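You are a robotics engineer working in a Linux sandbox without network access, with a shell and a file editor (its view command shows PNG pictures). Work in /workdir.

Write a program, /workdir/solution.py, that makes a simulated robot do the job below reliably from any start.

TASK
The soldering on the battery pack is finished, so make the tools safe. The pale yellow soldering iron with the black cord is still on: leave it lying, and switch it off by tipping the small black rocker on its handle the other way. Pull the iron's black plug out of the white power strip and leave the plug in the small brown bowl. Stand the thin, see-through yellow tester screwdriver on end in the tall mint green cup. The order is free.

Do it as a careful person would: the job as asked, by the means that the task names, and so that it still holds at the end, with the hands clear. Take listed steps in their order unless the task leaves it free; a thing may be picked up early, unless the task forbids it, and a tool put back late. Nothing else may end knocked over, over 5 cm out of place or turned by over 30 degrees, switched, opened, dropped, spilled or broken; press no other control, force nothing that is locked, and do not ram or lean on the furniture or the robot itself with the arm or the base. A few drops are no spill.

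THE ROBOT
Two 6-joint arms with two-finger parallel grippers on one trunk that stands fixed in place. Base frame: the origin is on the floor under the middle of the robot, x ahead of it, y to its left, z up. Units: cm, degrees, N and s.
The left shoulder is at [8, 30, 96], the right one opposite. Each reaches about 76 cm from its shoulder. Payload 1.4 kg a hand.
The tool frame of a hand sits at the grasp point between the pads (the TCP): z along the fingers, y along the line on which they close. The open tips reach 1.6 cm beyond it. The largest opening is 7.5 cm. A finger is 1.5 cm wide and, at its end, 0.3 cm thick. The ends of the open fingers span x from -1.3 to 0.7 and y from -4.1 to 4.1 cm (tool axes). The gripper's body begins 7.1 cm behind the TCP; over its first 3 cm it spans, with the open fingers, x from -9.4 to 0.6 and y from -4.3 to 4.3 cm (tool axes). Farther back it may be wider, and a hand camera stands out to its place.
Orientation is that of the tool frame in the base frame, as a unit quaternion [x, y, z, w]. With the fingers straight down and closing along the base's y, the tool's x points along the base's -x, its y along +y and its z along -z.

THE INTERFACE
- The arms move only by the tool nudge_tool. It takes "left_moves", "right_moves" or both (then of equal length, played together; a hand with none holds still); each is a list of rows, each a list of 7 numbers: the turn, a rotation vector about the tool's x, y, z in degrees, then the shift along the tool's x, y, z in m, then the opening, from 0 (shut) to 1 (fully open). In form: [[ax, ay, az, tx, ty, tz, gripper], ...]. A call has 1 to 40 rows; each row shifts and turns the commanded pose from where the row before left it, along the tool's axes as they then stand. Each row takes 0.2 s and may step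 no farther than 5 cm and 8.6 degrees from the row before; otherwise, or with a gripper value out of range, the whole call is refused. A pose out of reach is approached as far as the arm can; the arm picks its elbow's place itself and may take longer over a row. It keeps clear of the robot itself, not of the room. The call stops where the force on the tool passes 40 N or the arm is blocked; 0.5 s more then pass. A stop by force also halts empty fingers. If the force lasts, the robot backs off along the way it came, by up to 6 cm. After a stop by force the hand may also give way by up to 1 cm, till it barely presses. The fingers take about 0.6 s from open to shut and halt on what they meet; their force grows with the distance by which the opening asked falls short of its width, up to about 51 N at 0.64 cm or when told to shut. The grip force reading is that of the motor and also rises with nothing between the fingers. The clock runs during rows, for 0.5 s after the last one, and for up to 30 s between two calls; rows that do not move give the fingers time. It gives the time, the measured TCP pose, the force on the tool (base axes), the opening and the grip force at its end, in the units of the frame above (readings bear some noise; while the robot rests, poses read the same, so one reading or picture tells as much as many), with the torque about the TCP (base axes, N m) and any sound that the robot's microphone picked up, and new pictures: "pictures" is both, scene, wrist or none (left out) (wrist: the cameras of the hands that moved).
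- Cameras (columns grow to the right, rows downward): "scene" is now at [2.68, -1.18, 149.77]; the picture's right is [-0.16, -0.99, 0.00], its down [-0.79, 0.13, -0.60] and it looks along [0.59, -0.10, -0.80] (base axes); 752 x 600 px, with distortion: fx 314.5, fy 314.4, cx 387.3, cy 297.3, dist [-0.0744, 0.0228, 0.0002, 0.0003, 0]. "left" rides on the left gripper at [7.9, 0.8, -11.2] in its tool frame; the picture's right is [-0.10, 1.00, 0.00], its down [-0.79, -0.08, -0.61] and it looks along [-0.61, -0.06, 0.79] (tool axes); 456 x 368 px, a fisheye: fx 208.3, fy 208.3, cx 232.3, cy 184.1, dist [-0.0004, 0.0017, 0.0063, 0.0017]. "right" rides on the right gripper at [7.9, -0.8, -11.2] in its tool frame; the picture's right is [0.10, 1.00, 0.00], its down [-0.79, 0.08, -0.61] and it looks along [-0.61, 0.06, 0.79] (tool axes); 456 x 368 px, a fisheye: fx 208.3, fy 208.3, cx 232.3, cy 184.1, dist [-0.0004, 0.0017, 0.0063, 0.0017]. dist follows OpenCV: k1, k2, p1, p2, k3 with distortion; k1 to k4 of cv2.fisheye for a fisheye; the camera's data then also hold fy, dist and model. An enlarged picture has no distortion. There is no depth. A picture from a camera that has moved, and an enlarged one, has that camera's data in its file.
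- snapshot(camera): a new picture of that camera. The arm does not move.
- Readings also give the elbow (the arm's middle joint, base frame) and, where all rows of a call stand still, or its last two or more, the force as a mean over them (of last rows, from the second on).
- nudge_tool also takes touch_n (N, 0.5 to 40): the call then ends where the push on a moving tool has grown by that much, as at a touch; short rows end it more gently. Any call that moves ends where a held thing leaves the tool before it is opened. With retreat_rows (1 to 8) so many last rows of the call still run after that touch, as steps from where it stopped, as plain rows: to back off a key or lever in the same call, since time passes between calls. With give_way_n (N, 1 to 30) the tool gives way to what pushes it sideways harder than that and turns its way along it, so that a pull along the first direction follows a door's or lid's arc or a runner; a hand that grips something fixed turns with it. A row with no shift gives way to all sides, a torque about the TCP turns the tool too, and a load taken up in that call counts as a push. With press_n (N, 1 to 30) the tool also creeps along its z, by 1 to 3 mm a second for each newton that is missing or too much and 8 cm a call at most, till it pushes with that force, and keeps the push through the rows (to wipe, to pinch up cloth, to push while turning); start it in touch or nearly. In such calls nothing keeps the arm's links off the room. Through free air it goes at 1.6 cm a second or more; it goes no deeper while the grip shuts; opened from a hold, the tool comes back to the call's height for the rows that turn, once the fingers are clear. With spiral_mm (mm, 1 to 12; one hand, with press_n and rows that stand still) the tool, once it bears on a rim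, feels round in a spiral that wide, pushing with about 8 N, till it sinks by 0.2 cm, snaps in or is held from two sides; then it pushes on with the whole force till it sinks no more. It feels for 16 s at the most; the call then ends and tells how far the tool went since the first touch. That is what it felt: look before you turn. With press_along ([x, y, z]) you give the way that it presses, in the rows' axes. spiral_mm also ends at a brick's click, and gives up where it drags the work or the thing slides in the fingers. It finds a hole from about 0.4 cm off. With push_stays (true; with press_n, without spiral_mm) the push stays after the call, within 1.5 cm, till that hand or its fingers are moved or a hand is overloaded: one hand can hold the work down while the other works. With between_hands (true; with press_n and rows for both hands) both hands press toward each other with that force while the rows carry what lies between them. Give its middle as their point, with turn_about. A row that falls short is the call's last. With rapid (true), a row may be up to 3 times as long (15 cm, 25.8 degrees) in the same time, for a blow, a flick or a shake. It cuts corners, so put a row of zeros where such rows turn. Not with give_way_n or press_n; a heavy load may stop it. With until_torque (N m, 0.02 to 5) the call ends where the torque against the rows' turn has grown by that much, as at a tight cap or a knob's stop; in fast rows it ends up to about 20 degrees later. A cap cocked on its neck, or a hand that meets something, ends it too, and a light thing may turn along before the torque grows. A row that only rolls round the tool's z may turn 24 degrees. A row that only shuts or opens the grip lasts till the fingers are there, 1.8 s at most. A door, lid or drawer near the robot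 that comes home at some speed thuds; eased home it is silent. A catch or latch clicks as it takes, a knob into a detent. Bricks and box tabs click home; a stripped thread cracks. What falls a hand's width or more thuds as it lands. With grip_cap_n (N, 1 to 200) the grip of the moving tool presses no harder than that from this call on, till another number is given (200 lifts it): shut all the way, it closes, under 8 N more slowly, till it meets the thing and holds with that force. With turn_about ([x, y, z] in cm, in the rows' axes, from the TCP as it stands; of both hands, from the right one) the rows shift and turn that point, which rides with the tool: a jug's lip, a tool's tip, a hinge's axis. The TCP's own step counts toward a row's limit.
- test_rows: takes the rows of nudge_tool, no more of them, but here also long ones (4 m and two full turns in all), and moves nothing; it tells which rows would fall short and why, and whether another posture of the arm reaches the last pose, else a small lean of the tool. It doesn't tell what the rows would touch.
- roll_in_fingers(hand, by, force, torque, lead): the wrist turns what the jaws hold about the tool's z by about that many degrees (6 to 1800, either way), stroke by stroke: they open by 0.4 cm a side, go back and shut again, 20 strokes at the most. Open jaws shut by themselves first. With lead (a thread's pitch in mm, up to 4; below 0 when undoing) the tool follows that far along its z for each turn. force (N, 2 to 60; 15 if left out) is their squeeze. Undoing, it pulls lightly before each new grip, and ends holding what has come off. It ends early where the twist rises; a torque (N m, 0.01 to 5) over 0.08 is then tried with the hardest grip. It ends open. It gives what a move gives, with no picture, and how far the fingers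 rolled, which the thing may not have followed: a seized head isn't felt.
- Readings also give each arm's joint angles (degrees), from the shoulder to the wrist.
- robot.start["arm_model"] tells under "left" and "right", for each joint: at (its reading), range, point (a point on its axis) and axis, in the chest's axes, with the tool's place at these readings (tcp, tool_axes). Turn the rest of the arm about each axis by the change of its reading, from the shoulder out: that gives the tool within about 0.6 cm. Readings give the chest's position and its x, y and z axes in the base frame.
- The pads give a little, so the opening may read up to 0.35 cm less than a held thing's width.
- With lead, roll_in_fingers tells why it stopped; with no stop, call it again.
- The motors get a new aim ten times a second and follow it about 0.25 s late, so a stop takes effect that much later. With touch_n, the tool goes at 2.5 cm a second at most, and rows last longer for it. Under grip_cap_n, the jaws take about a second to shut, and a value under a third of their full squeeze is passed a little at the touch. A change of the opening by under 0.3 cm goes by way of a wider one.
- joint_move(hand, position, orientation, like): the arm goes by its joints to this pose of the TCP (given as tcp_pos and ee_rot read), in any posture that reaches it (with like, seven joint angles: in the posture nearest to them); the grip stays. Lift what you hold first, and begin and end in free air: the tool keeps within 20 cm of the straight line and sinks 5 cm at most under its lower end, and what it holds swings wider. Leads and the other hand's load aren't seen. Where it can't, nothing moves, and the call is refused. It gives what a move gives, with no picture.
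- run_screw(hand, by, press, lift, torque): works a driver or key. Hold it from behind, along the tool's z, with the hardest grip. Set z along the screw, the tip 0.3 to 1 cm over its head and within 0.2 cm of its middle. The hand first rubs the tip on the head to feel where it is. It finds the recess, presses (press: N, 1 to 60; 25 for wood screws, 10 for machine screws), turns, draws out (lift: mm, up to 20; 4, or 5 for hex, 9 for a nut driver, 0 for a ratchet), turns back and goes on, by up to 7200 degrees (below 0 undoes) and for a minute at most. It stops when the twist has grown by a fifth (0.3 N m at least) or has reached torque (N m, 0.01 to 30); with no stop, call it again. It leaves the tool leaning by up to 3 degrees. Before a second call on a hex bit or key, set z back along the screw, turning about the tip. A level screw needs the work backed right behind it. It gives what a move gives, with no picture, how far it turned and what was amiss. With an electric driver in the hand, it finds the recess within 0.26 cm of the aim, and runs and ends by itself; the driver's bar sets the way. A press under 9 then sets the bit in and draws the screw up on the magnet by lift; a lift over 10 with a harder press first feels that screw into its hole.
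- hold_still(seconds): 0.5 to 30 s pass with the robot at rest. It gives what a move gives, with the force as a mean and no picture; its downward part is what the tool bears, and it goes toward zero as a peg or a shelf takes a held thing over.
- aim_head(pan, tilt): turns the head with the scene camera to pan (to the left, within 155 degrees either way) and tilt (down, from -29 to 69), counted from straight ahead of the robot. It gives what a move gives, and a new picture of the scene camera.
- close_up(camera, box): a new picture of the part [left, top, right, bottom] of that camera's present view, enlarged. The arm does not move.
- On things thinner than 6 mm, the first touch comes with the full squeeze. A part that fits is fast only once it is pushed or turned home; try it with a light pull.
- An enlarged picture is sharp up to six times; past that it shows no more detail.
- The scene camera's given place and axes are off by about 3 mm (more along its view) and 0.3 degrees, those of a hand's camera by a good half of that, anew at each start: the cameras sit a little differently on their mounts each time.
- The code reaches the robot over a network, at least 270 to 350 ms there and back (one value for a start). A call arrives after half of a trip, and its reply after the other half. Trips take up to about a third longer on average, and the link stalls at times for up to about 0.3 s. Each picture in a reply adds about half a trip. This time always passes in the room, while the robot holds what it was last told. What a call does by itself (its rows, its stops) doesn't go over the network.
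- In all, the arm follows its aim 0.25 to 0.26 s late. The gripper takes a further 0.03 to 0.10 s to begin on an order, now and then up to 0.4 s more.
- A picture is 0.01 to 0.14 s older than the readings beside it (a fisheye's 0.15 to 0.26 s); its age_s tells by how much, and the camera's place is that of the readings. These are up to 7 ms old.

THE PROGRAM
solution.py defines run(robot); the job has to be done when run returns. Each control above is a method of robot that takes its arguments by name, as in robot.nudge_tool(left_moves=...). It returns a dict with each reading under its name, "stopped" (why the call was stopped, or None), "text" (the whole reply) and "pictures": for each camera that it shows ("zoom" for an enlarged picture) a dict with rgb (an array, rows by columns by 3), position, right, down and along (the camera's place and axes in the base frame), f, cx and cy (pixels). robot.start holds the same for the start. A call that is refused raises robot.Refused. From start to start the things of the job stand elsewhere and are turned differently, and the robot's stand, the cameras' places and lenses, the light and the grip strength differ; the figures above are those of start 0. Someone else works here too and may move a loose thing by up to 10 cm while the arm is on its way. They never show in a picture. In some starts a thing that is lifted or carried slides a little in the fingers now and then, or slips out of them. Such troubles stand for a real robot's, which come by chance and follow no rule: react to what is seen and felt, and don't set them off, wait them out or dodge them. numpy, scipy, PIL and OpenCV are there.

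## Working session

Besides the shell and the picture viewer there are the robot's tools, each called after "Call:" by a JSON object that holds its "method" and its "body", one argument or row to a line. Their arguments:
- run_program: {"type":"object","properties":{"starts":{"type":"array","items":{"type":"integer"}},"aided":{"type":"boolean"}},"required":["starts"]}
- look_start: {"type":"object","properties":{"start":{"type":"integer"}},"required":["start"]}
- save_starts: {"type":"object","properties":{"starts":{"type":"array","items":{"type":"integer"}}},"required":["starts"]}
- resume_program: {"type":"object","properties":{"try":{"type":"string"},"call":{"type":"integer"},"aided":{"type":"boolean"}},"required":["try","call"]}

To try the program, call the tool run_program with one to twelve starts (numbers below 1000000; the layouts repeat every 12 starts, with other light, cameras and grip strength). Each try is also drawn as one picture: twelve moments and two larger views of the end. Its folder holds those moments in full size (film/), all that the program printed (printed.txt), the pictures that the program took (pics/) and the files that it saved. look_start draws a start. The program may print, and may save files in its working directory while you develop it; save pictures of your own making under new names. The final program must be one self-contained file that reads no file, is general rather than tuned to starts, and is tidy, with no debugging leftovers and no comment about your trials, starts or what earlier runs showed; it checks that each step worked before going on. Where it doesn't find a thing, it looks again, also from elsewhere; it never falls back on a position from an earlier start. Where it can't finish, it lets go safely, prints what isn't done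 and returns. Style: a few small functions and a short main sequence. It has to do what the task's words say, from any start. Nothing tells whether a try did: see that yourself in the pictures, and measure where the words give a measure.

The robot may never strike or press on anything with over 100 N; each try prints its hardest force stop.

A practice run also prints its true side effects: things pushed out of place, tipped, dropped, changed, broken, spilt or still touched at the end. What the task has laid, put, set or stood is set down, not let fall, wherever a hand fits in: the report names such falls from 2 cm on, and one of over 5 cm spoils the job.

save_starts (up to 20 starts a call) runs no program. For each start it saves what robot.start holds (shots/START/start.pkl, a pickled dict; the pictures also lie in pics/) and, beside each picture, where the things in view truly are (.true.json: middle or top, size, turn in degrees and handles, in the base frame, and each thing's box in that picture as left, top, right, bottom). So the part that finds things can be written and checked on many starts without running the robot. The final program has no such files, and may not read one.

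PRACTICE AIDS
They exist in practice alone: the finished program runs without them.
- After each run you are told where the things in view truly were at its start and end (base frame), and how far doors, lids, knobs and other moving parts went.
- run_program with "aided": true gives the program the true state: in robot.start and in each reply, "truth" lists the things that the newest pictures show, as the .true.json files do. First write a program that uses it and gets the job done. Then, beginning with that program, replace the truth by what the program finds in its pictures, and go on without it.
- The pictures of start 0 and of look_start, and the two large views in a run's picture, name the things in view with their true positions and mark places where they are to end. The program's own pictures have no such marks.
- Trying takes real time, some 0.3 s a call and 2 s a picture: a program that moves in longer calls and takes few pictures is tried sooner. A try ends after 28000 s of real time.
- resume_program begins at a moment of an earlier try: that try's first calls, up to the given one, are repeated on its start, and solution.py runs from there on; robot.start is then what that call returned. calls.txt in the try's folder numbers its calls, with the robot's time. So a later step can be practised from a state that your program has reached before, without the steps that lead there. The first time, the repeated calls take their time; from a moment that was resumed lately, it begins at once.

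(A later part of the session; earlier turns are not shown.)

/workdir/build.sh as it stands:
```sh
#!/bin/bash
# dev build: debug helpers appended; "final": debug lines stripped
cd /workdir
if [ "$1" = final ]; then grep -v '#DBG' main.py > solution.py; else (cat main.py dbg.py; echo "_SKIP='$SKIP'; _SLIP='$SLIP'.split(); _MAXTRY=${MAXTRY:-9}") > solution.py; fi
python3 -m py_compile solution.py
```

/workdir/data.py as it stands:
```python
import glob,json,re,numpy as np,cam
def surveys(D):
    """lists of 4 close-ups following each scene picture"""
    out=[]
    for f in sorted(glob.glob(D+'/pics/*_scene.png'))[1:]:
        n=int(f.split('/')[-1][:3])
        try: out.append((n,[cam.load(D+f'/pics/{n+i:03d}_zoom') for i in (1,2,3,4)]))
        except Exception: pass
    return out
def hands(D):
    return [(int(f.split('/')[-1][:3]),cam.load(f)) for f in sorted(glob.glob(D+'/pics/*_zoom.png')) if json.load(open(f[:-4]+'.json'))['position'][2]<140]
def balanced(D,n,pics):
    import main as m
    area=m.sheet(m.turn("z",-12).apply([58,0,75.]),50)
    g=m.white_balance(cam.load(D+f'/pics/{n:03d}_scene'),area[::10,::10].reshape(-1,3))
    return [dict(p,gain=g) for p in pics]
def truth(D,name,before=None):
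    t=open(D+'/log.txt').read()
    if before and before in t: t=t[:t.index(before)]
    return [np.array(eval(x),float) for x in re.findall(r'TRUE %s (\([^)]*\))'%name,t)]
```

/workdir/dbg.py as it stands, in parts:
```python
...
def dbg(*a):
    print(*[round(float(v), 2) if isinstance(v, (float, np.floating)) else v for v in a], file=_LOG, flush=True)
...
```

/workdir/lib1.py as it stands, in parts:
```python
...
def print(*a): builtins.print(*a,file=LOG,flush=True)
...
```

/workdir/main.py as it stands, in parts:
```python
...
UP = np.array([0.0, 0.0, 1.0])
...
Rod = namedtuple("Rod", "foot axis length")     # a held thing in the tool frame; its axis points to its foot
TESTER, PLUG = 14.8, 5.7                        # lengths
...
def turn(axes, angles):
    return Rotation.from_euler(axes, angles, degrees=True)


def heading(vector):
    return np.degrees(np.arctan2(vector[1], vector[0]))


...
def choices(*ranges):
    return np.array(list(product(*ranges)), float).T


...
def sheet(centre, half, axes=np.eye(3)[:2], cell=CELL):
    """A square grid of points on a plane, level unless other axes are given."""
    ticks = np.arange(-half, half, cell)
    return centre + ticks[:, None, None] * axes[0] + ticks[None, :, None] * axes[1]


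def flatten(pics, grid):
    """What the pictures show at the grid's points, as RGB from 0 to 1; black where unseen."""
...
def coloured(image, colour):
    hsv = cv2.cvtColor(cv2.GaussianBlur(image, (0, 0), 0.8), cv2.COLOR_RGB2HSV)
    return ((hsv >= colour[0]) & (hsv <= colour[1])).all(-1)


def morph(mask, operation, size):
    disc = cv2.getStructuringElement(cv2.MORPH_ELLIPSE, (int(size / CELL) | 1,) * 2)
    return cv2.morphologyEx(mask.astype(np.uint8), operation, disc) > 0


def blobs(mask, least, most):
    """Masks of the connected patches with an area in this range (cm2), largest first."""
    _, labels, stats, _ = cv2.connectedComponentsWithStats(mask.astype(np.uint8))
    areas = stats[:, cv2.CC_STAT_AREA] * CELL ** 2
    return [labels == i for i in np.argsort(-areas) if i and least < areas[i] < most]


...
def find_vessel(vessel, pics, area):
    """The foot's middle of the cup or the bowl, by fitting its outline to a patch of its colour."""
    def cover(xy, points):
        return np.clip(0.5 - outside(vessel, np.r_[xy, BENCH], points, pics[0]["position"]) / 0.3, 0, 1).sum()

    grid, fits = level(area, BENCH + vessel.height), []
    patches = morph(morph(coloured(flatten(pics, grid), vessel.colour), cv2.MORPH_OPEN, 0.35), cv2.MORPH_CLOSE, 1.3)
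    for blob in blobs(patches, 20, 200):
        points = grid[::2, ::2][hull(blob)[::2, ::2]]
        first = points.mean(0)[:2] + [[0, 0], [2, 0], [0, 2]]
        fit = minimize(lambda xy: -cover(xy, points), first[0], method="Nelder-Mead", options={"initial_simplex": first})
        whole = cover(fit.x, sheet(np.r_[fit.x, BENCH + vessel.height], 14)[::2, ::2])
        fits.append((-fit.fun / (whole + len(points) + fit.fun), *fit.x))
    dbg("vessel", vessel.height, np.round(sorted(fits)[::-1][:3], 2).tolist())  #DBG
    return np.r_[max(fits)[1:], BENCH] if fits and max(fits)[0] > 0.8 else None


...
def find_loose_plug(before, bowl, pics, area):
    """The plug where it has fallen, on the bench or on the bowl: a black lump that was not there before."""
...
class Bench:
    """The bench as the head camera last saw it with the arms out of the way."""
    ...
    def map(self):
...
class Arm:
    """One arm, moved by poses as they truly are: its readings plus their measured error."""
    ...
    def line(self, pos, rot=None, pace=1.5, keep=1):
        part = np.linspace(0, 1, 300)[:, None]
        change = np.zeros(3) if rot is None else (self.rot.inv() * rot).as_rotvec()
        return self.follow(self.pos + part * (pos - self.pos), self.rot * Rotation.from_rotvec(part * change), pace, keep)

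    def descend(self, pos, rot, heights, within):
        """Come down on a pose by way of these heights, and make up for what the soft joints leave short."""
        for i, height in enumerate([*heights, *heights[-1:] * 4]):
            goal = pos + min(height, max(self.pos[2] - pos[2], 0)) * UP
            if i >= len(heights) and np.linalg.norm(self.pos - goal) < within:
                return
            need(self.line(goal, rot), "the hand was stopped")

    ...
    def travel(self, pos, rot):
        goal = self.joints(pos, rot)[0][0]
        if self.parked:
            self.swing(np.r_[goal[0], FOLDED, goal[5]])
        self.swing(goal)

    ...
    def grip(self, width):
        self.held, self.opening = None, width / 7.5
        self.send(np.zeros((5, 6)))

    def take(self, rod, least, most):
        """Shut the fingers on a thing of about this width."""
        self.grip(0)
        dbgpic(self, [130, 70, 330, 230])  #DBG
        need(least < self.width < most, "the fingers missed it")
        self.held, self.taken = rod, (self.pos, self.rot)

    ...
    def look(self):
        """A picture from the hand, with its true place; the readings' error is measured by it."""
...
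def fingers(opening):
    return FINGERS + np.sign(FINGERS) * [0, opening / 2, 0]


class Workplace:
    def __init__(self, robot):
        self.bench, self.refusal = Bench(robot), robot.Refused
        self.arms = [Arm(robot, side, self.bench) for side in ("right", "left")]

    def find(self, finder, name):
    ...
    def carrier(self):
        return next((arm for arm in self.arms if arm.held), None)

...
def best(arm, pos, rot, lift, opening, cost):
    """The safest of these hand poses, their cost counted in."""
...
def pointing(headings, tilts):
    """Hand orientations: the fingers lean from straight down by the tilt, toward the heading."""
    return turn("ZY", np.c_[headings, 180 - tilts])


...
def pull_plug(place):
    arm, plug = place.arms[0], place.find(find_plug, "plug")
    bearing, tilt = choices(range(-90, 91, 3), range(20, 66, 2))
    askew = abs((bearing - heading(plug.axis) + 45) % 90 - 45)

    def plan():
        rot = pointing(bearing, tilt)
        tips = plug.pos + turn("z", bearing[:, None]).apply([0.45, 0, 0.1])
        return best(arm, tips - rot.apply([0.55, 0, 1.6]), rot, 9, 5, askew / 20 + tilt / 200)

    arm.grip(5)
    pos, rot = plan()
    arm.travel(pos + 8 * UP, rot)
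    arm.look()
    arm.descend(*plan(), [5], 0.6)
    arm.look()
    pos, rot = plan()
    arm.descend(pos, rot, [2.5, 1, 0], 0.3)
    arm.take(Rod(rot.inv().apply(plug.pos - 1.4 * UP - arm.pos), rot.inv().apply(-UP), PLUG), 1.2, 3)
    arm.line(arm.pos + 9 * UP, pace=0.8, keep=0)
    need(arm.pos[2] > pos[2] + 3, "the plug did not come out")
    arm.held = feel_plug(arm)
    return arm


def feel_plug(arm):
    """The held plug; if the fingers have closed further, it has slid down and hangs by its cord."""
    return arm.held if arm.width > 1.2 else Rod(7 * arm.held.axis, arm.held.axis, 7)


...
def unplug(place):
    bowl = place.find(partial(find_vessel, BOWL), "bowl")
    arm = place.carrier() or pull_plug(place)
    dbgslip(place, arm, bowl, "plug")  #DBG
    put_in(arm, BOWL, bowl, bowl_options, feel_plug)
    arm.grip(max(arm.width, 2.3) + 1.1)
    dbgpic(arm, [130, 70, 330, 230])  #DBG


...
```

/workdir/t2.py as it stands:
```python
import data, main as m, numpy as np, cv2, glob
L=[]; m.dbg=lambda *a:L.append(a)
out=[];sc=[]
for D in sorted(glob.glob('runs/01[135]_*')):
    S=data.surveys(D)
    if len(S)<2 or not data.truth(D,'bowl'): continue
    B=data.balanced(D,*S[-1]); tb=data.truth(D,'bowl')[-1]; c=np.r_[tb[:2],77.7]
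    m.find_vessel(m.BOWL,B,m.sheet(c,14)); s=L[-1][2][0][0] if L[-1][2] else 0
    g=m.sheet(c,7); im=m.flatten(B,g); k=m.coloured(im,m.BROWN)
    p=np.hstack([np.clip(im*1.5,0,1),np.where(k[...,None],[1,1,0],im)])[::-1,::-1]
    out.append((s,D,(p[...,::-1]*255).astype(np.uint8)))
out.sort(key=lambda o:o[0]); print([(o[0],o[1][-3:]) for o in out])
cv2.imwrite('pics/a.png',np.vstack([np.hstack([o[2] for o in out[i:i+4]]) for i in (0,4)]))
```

View /workdir/pics/a.png

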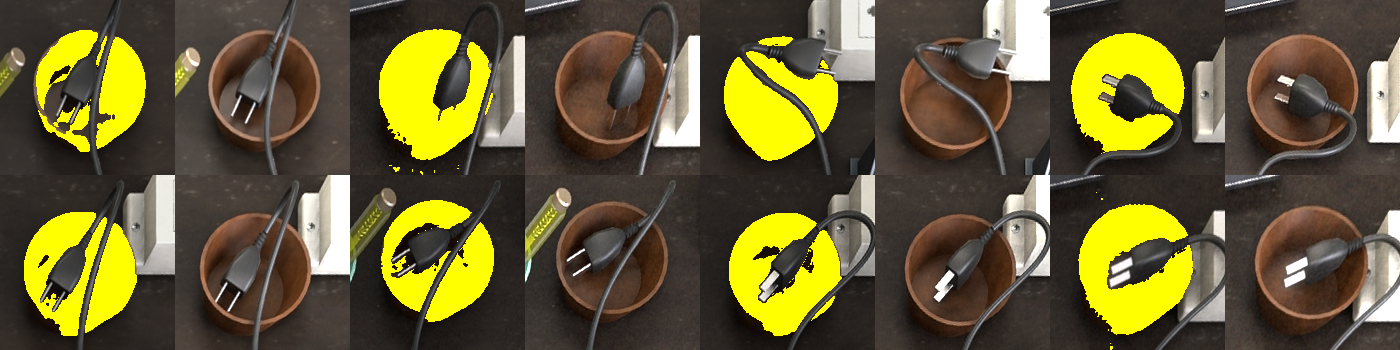

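```bash
cd /workdir && python3 - <<'E'
s=open('main.py').read()
def rep(a,b,n=1):
    global s
    assert s.count(a)==n,(a,s.count(a))
    s=s.replace(a,b)
rep('''    patches = morph(morph(coloured(flatten(pics, grid), vessel.colour), cv2.MORPH_OPEN, 0.35), cv2.MORPH_CLOSE, 1.3)
    for blob in blobs(patches, 20, 200):
''','''    patches = morph(coloured(flatten(pics, grid), vessel.colour), cv2.MORPH_OPEN, 0.35)
    for blob in [blob for gap in (1, 2.6) for blob in blobs(morph(patches, cv2.MORPH_CLOSE, gap), 20, 200)]:
''')
rep('''    arm.take(Rod(rot.inv().apply(plug.pos - 1.4 * UP - arm.pos), rot.inv().apply(-UP), PLUG), 1.2, 3)
''','''    place.before = place.bench.pics
    arm.take(Rod(rot.inv().apply(plug.pos - 1.4 * UP - arm.pos), rot.inv().apply(-UP), PLUG), 1.2, 3)
''')
rep('''def feel_plug(arm):''','''def pick_up_plug(place, plug):
    """Take the fallen plug across its body, as squarely as the reach allows."""
    arm = place.arms[0]
    bearing, tilt, roll = choices(range(-90, 91, 6), range(0, 66, 5), range(-60, 61, 10))
    rot = pointing(bearing, tilt) * turn("z", roll[:, None])
    closing = rot.apply([0, 1, 0])
    pos = plug.pos - rot.apply(0.9 * UP)
    lowest = (rot.as_matrix()[:, 2] @ fingers(4.2).T).min(1)
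    pos[:, 2] = np.maximum(pos[:, 2] - 0.4, plug.pos[2] - 1.1 - lowest)
    pos, rot = best(arm, pos, rot, 7, 4.2, 4 * (closing @ plug.axis) ** 2 + 4 * abs(closing[:, 2]))
    arm.grip(4.2)
    arm.travel(pos + 7 * UP, rot)
    arm.look()
    arm.descend(pos, rot, [3], 0.5)
    arm.look()
    arm.descend(pos, rot, [1.2, 0], 0.3)
    arm.take(Rod(rot.inv().apply(plug.pos - 1.7 * UP - arm.pos), rot.inv().apply(-UP), 2), 0.1, 3.6)
    arm.line(arm.pos + 8 * UP, keep=0)
    return arm


def feel_plug(arm):''')
rep('''    arm = place.carrier() or pull_plug(place)
''','''    fallen = place.before and find_loose_plug(place.before, bowl, place.bench.pics, place.bench.area)
    dbg("FALLEN", fallen)  #DBG
    arm = place.carrier() or (pick_up_plug(place, fallen) if fallen else pull_plug(place))
''')
rep('''        self.bench, self.refusal = Bench(robot), robot.Refused
''','''        self.bench, self.refusal = Bench(robot), robot.Refused
        self.before = None      # pictures of the bench from before the plug was pulled
''')
open('main.py','w').write(s)
E
python3 t2.py; cat > t.py <<'E'
import data, main as m, numpy as np, cv2, glob, re, mont
np.set_printoptions(precision=1,suppress=True,linewidth=200,legacy="1.25")
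L=[]
m.dbg=lambda *a:L.append(a); m.dbgimg=lambda *a:None
class Rb: start={"right_tcp_pos":np.array([30,-30,100.]),"right_ee_rot":[0,1,0,0],"right_gripper_width":2.6}
class Stop(Exception): pass
def stop(*a): raise Stop
class P: pass
for D in sorted(glob.glob('runs/014_*'))+['runs/015_start153']:
    if '139' in D: continue
    S=data.surveys(D); k=1 if '014' in D else 3
    A,B=(data.balanced(D,*S[i]) for i in (0,k))
    b=m.Bench(None); b.pics=B; b.area=m.sheet(m.turn("z",-12).apply([58,0,75.]),50); b.map()
    f=m.find_loose_plug(A,b.vessels[m.BOWL],B,b.area)
    p=P(); p.arms=[m.Arm(Rb,"right",b)]; p.arms[0].grip=stop
    R=[]; best=m.best
    def spy(*a): R.append(best(*a)); return R[-1]
    m.best=spy
    try: m.pick_up_plug(p,f)
    except Stop:
        pos,rot=R[0]; c=rot.apply([0,1,0])
        print(D[-3:],f.pos,round(m.heading(f.axis)%180-180),'|',pos-f.pos,np.round(L[-1][3:5]),'skew',round(np.degrees(np.arcsin(c@f.axis))),'bank',round(np.degrees(np.arcsin(c[2]))),np.round(L[-1][6:],2))
    except m.Setback as e: print(D[-3:],e)
    m.best=best
E
python3 t.py
```

```text
[(0.91, '126'), (0.91, '130'), (0.92, '123'), (0.92, '130'), (0.92, '152'), (0.92, '154'), (0.93, '126'), (0.93, '147'), (0.93, '148'), (0.93, '150'), (0.94, '122'), (0.94, '124'), (0.94, '127'), (0.94, '128'), (0.94, '129'), (0.94, '144'), (0.94, '145'), (0.94, '151'), (0.95, '121'), (0.95, '123'), (0.95, '125'), (0.95, '120'), (0.95, '146'), (0.95, '153'), (0.95, '155'), (0.96, '120'), (0.96, '131'), (0.96, '149')]
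132 [ 69.7 -29.2  76.3] -60 | [-0.5  0.3  1.2] [-30.  40.] skew 6 bank 19 [2.  1.3]
133 [ 65.7 -28.8  76.3] -42 | [-0.5  0.2  0.5] [-18.  35.] skew -24 bank 0 [2.  0.7]
134 [ 62.2 -38.7  76.3] -19 | [-0.4  0.1  0.6] [-18.  25.] skew -1 bank 0 [2. 0.]
135 [ 69.8 -31.3  78.3] -71 | [-0.5  0.6  0.2] [-54.  60.] skew -17 bank 0 [0.7 0.3]
136 [ 71.6 -21.1  78.3] -22 | [-0.6  0.1  1.2] [-12.  45.] skew 12 bank 21 [1.9 1.6]
137 [ 71.  -32.8  76.3] -65 | [-0.5  0.5  1.2] [-48.  50.] skew 3 bank 23 [1.9 1.5]
138 [ 75.9 -37.5  78.3] -60 | [-0.7  0.5  0.1] [-36.  65.] skew -24 bank 0 [0.4 0.7]
140 [ 67.2 -33.2  76.3] -75 | [-0.4  0.6  0.3] [-60.  55.] skew -15 bank 0 [0.8 0.3]
141 [ 70.4 -38.6  76.3] -17 | [-0.6  0.1  0.5] [-12.  40.] skew -5 bank 0 [0.8 0. ]
142 [ 72.8 -34.1  76.3] -79 | [-0.5  0.5  0.9] [-42.  55.] skew -24 bank 16 [1.5 1.8]
143 [ 71.3 -25.9  76.3] -66 | [-0.5  0.5  1.2] [-42.  55.] skew -5 bank 24 [2.  1.7]
153 [ 76.  -33.7  76.3] -51 | [-0.7  0.3  1.2] [-24.  55.] skew -8 bank 24 [1.9 1.7]
```

```bash
cd /workdir && sed -i 's/4 \* (closing @ plug.axis) \*\* 2 + 4 \* abs(closing\[:, 2\])/5 * (closing @ plug.axis) ** 2 + 8 * abs(closing[:, 2])/' main.py && python3 t.py && SKIP="switch_off stow_tester" SLIP="plug" ./build.sh
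```

```text
132 [ 69.7 -29.2  76.3] -60 | [-0.5  0.2  1. ] [-24.  40.] skew 20 bank 13 [1.8 2.4]
133 [ 65.7 -28.8  76.3] -42 | [-0.5  0.2  0.5] [-18.  35.] skew -24 bank 0 [2.  0.9]
134 [ 62.2 -38.7  76.3] -19 | [-0.4  0.1  0.6] [-18.  25.] skew -1 bank 0 [2. 0.]
135 [ 69.8 -31.3  78.3] -71 | [-0.5  0.6  0.2] [-54.  60.] skew -17 bank 0 [0.7 0.4]
136 [ 71.6 -21.1  78.3] -22 | [-0.7  0.2  0.9] [-12.  55.] skew 2 bank 16 [1.1 2.2]
137 [ 71.  -32.8  76.3] -65 | [-0.5  0.4  0.7] [-36.  45.] skew -22 bank 7 [0.7 1.7]
138 [ 75.9 -37.5  78.3] -60 | [-0.7  0.5  0.1] [-36.  65.] skew -24 bank 0 [0.4 0.8]
140 [ 67.2 -33.2  76.3] -75 | [-0.4  0.6  0.3] [-60.  55.] skew -15 bank 0 [0.8 0.3]
141 [ 70.4 -38.6  76.3] -17 | [-0.6  0.1  0.5] [-12.  40.] skew -5 bank 0 [0.8 0. ]
142 [ 72.8 -34.1  76.3] -79 | [-0.5  0.5  0.3] [-42.  55.] skew -37 bank 0 [0.4 1.8]
143 [ 71.3 -25.9  76.3] -66 | [-0.5  0.5  1.2] [-42.  55.] skew -5 bank 24 [2.  3.3]
153 [ 76.  -33.7  76.3] -51 | [-0.7  0.3  0.9] [-24.  55.] skew -15 bank 16 [1.2 2.6]
```

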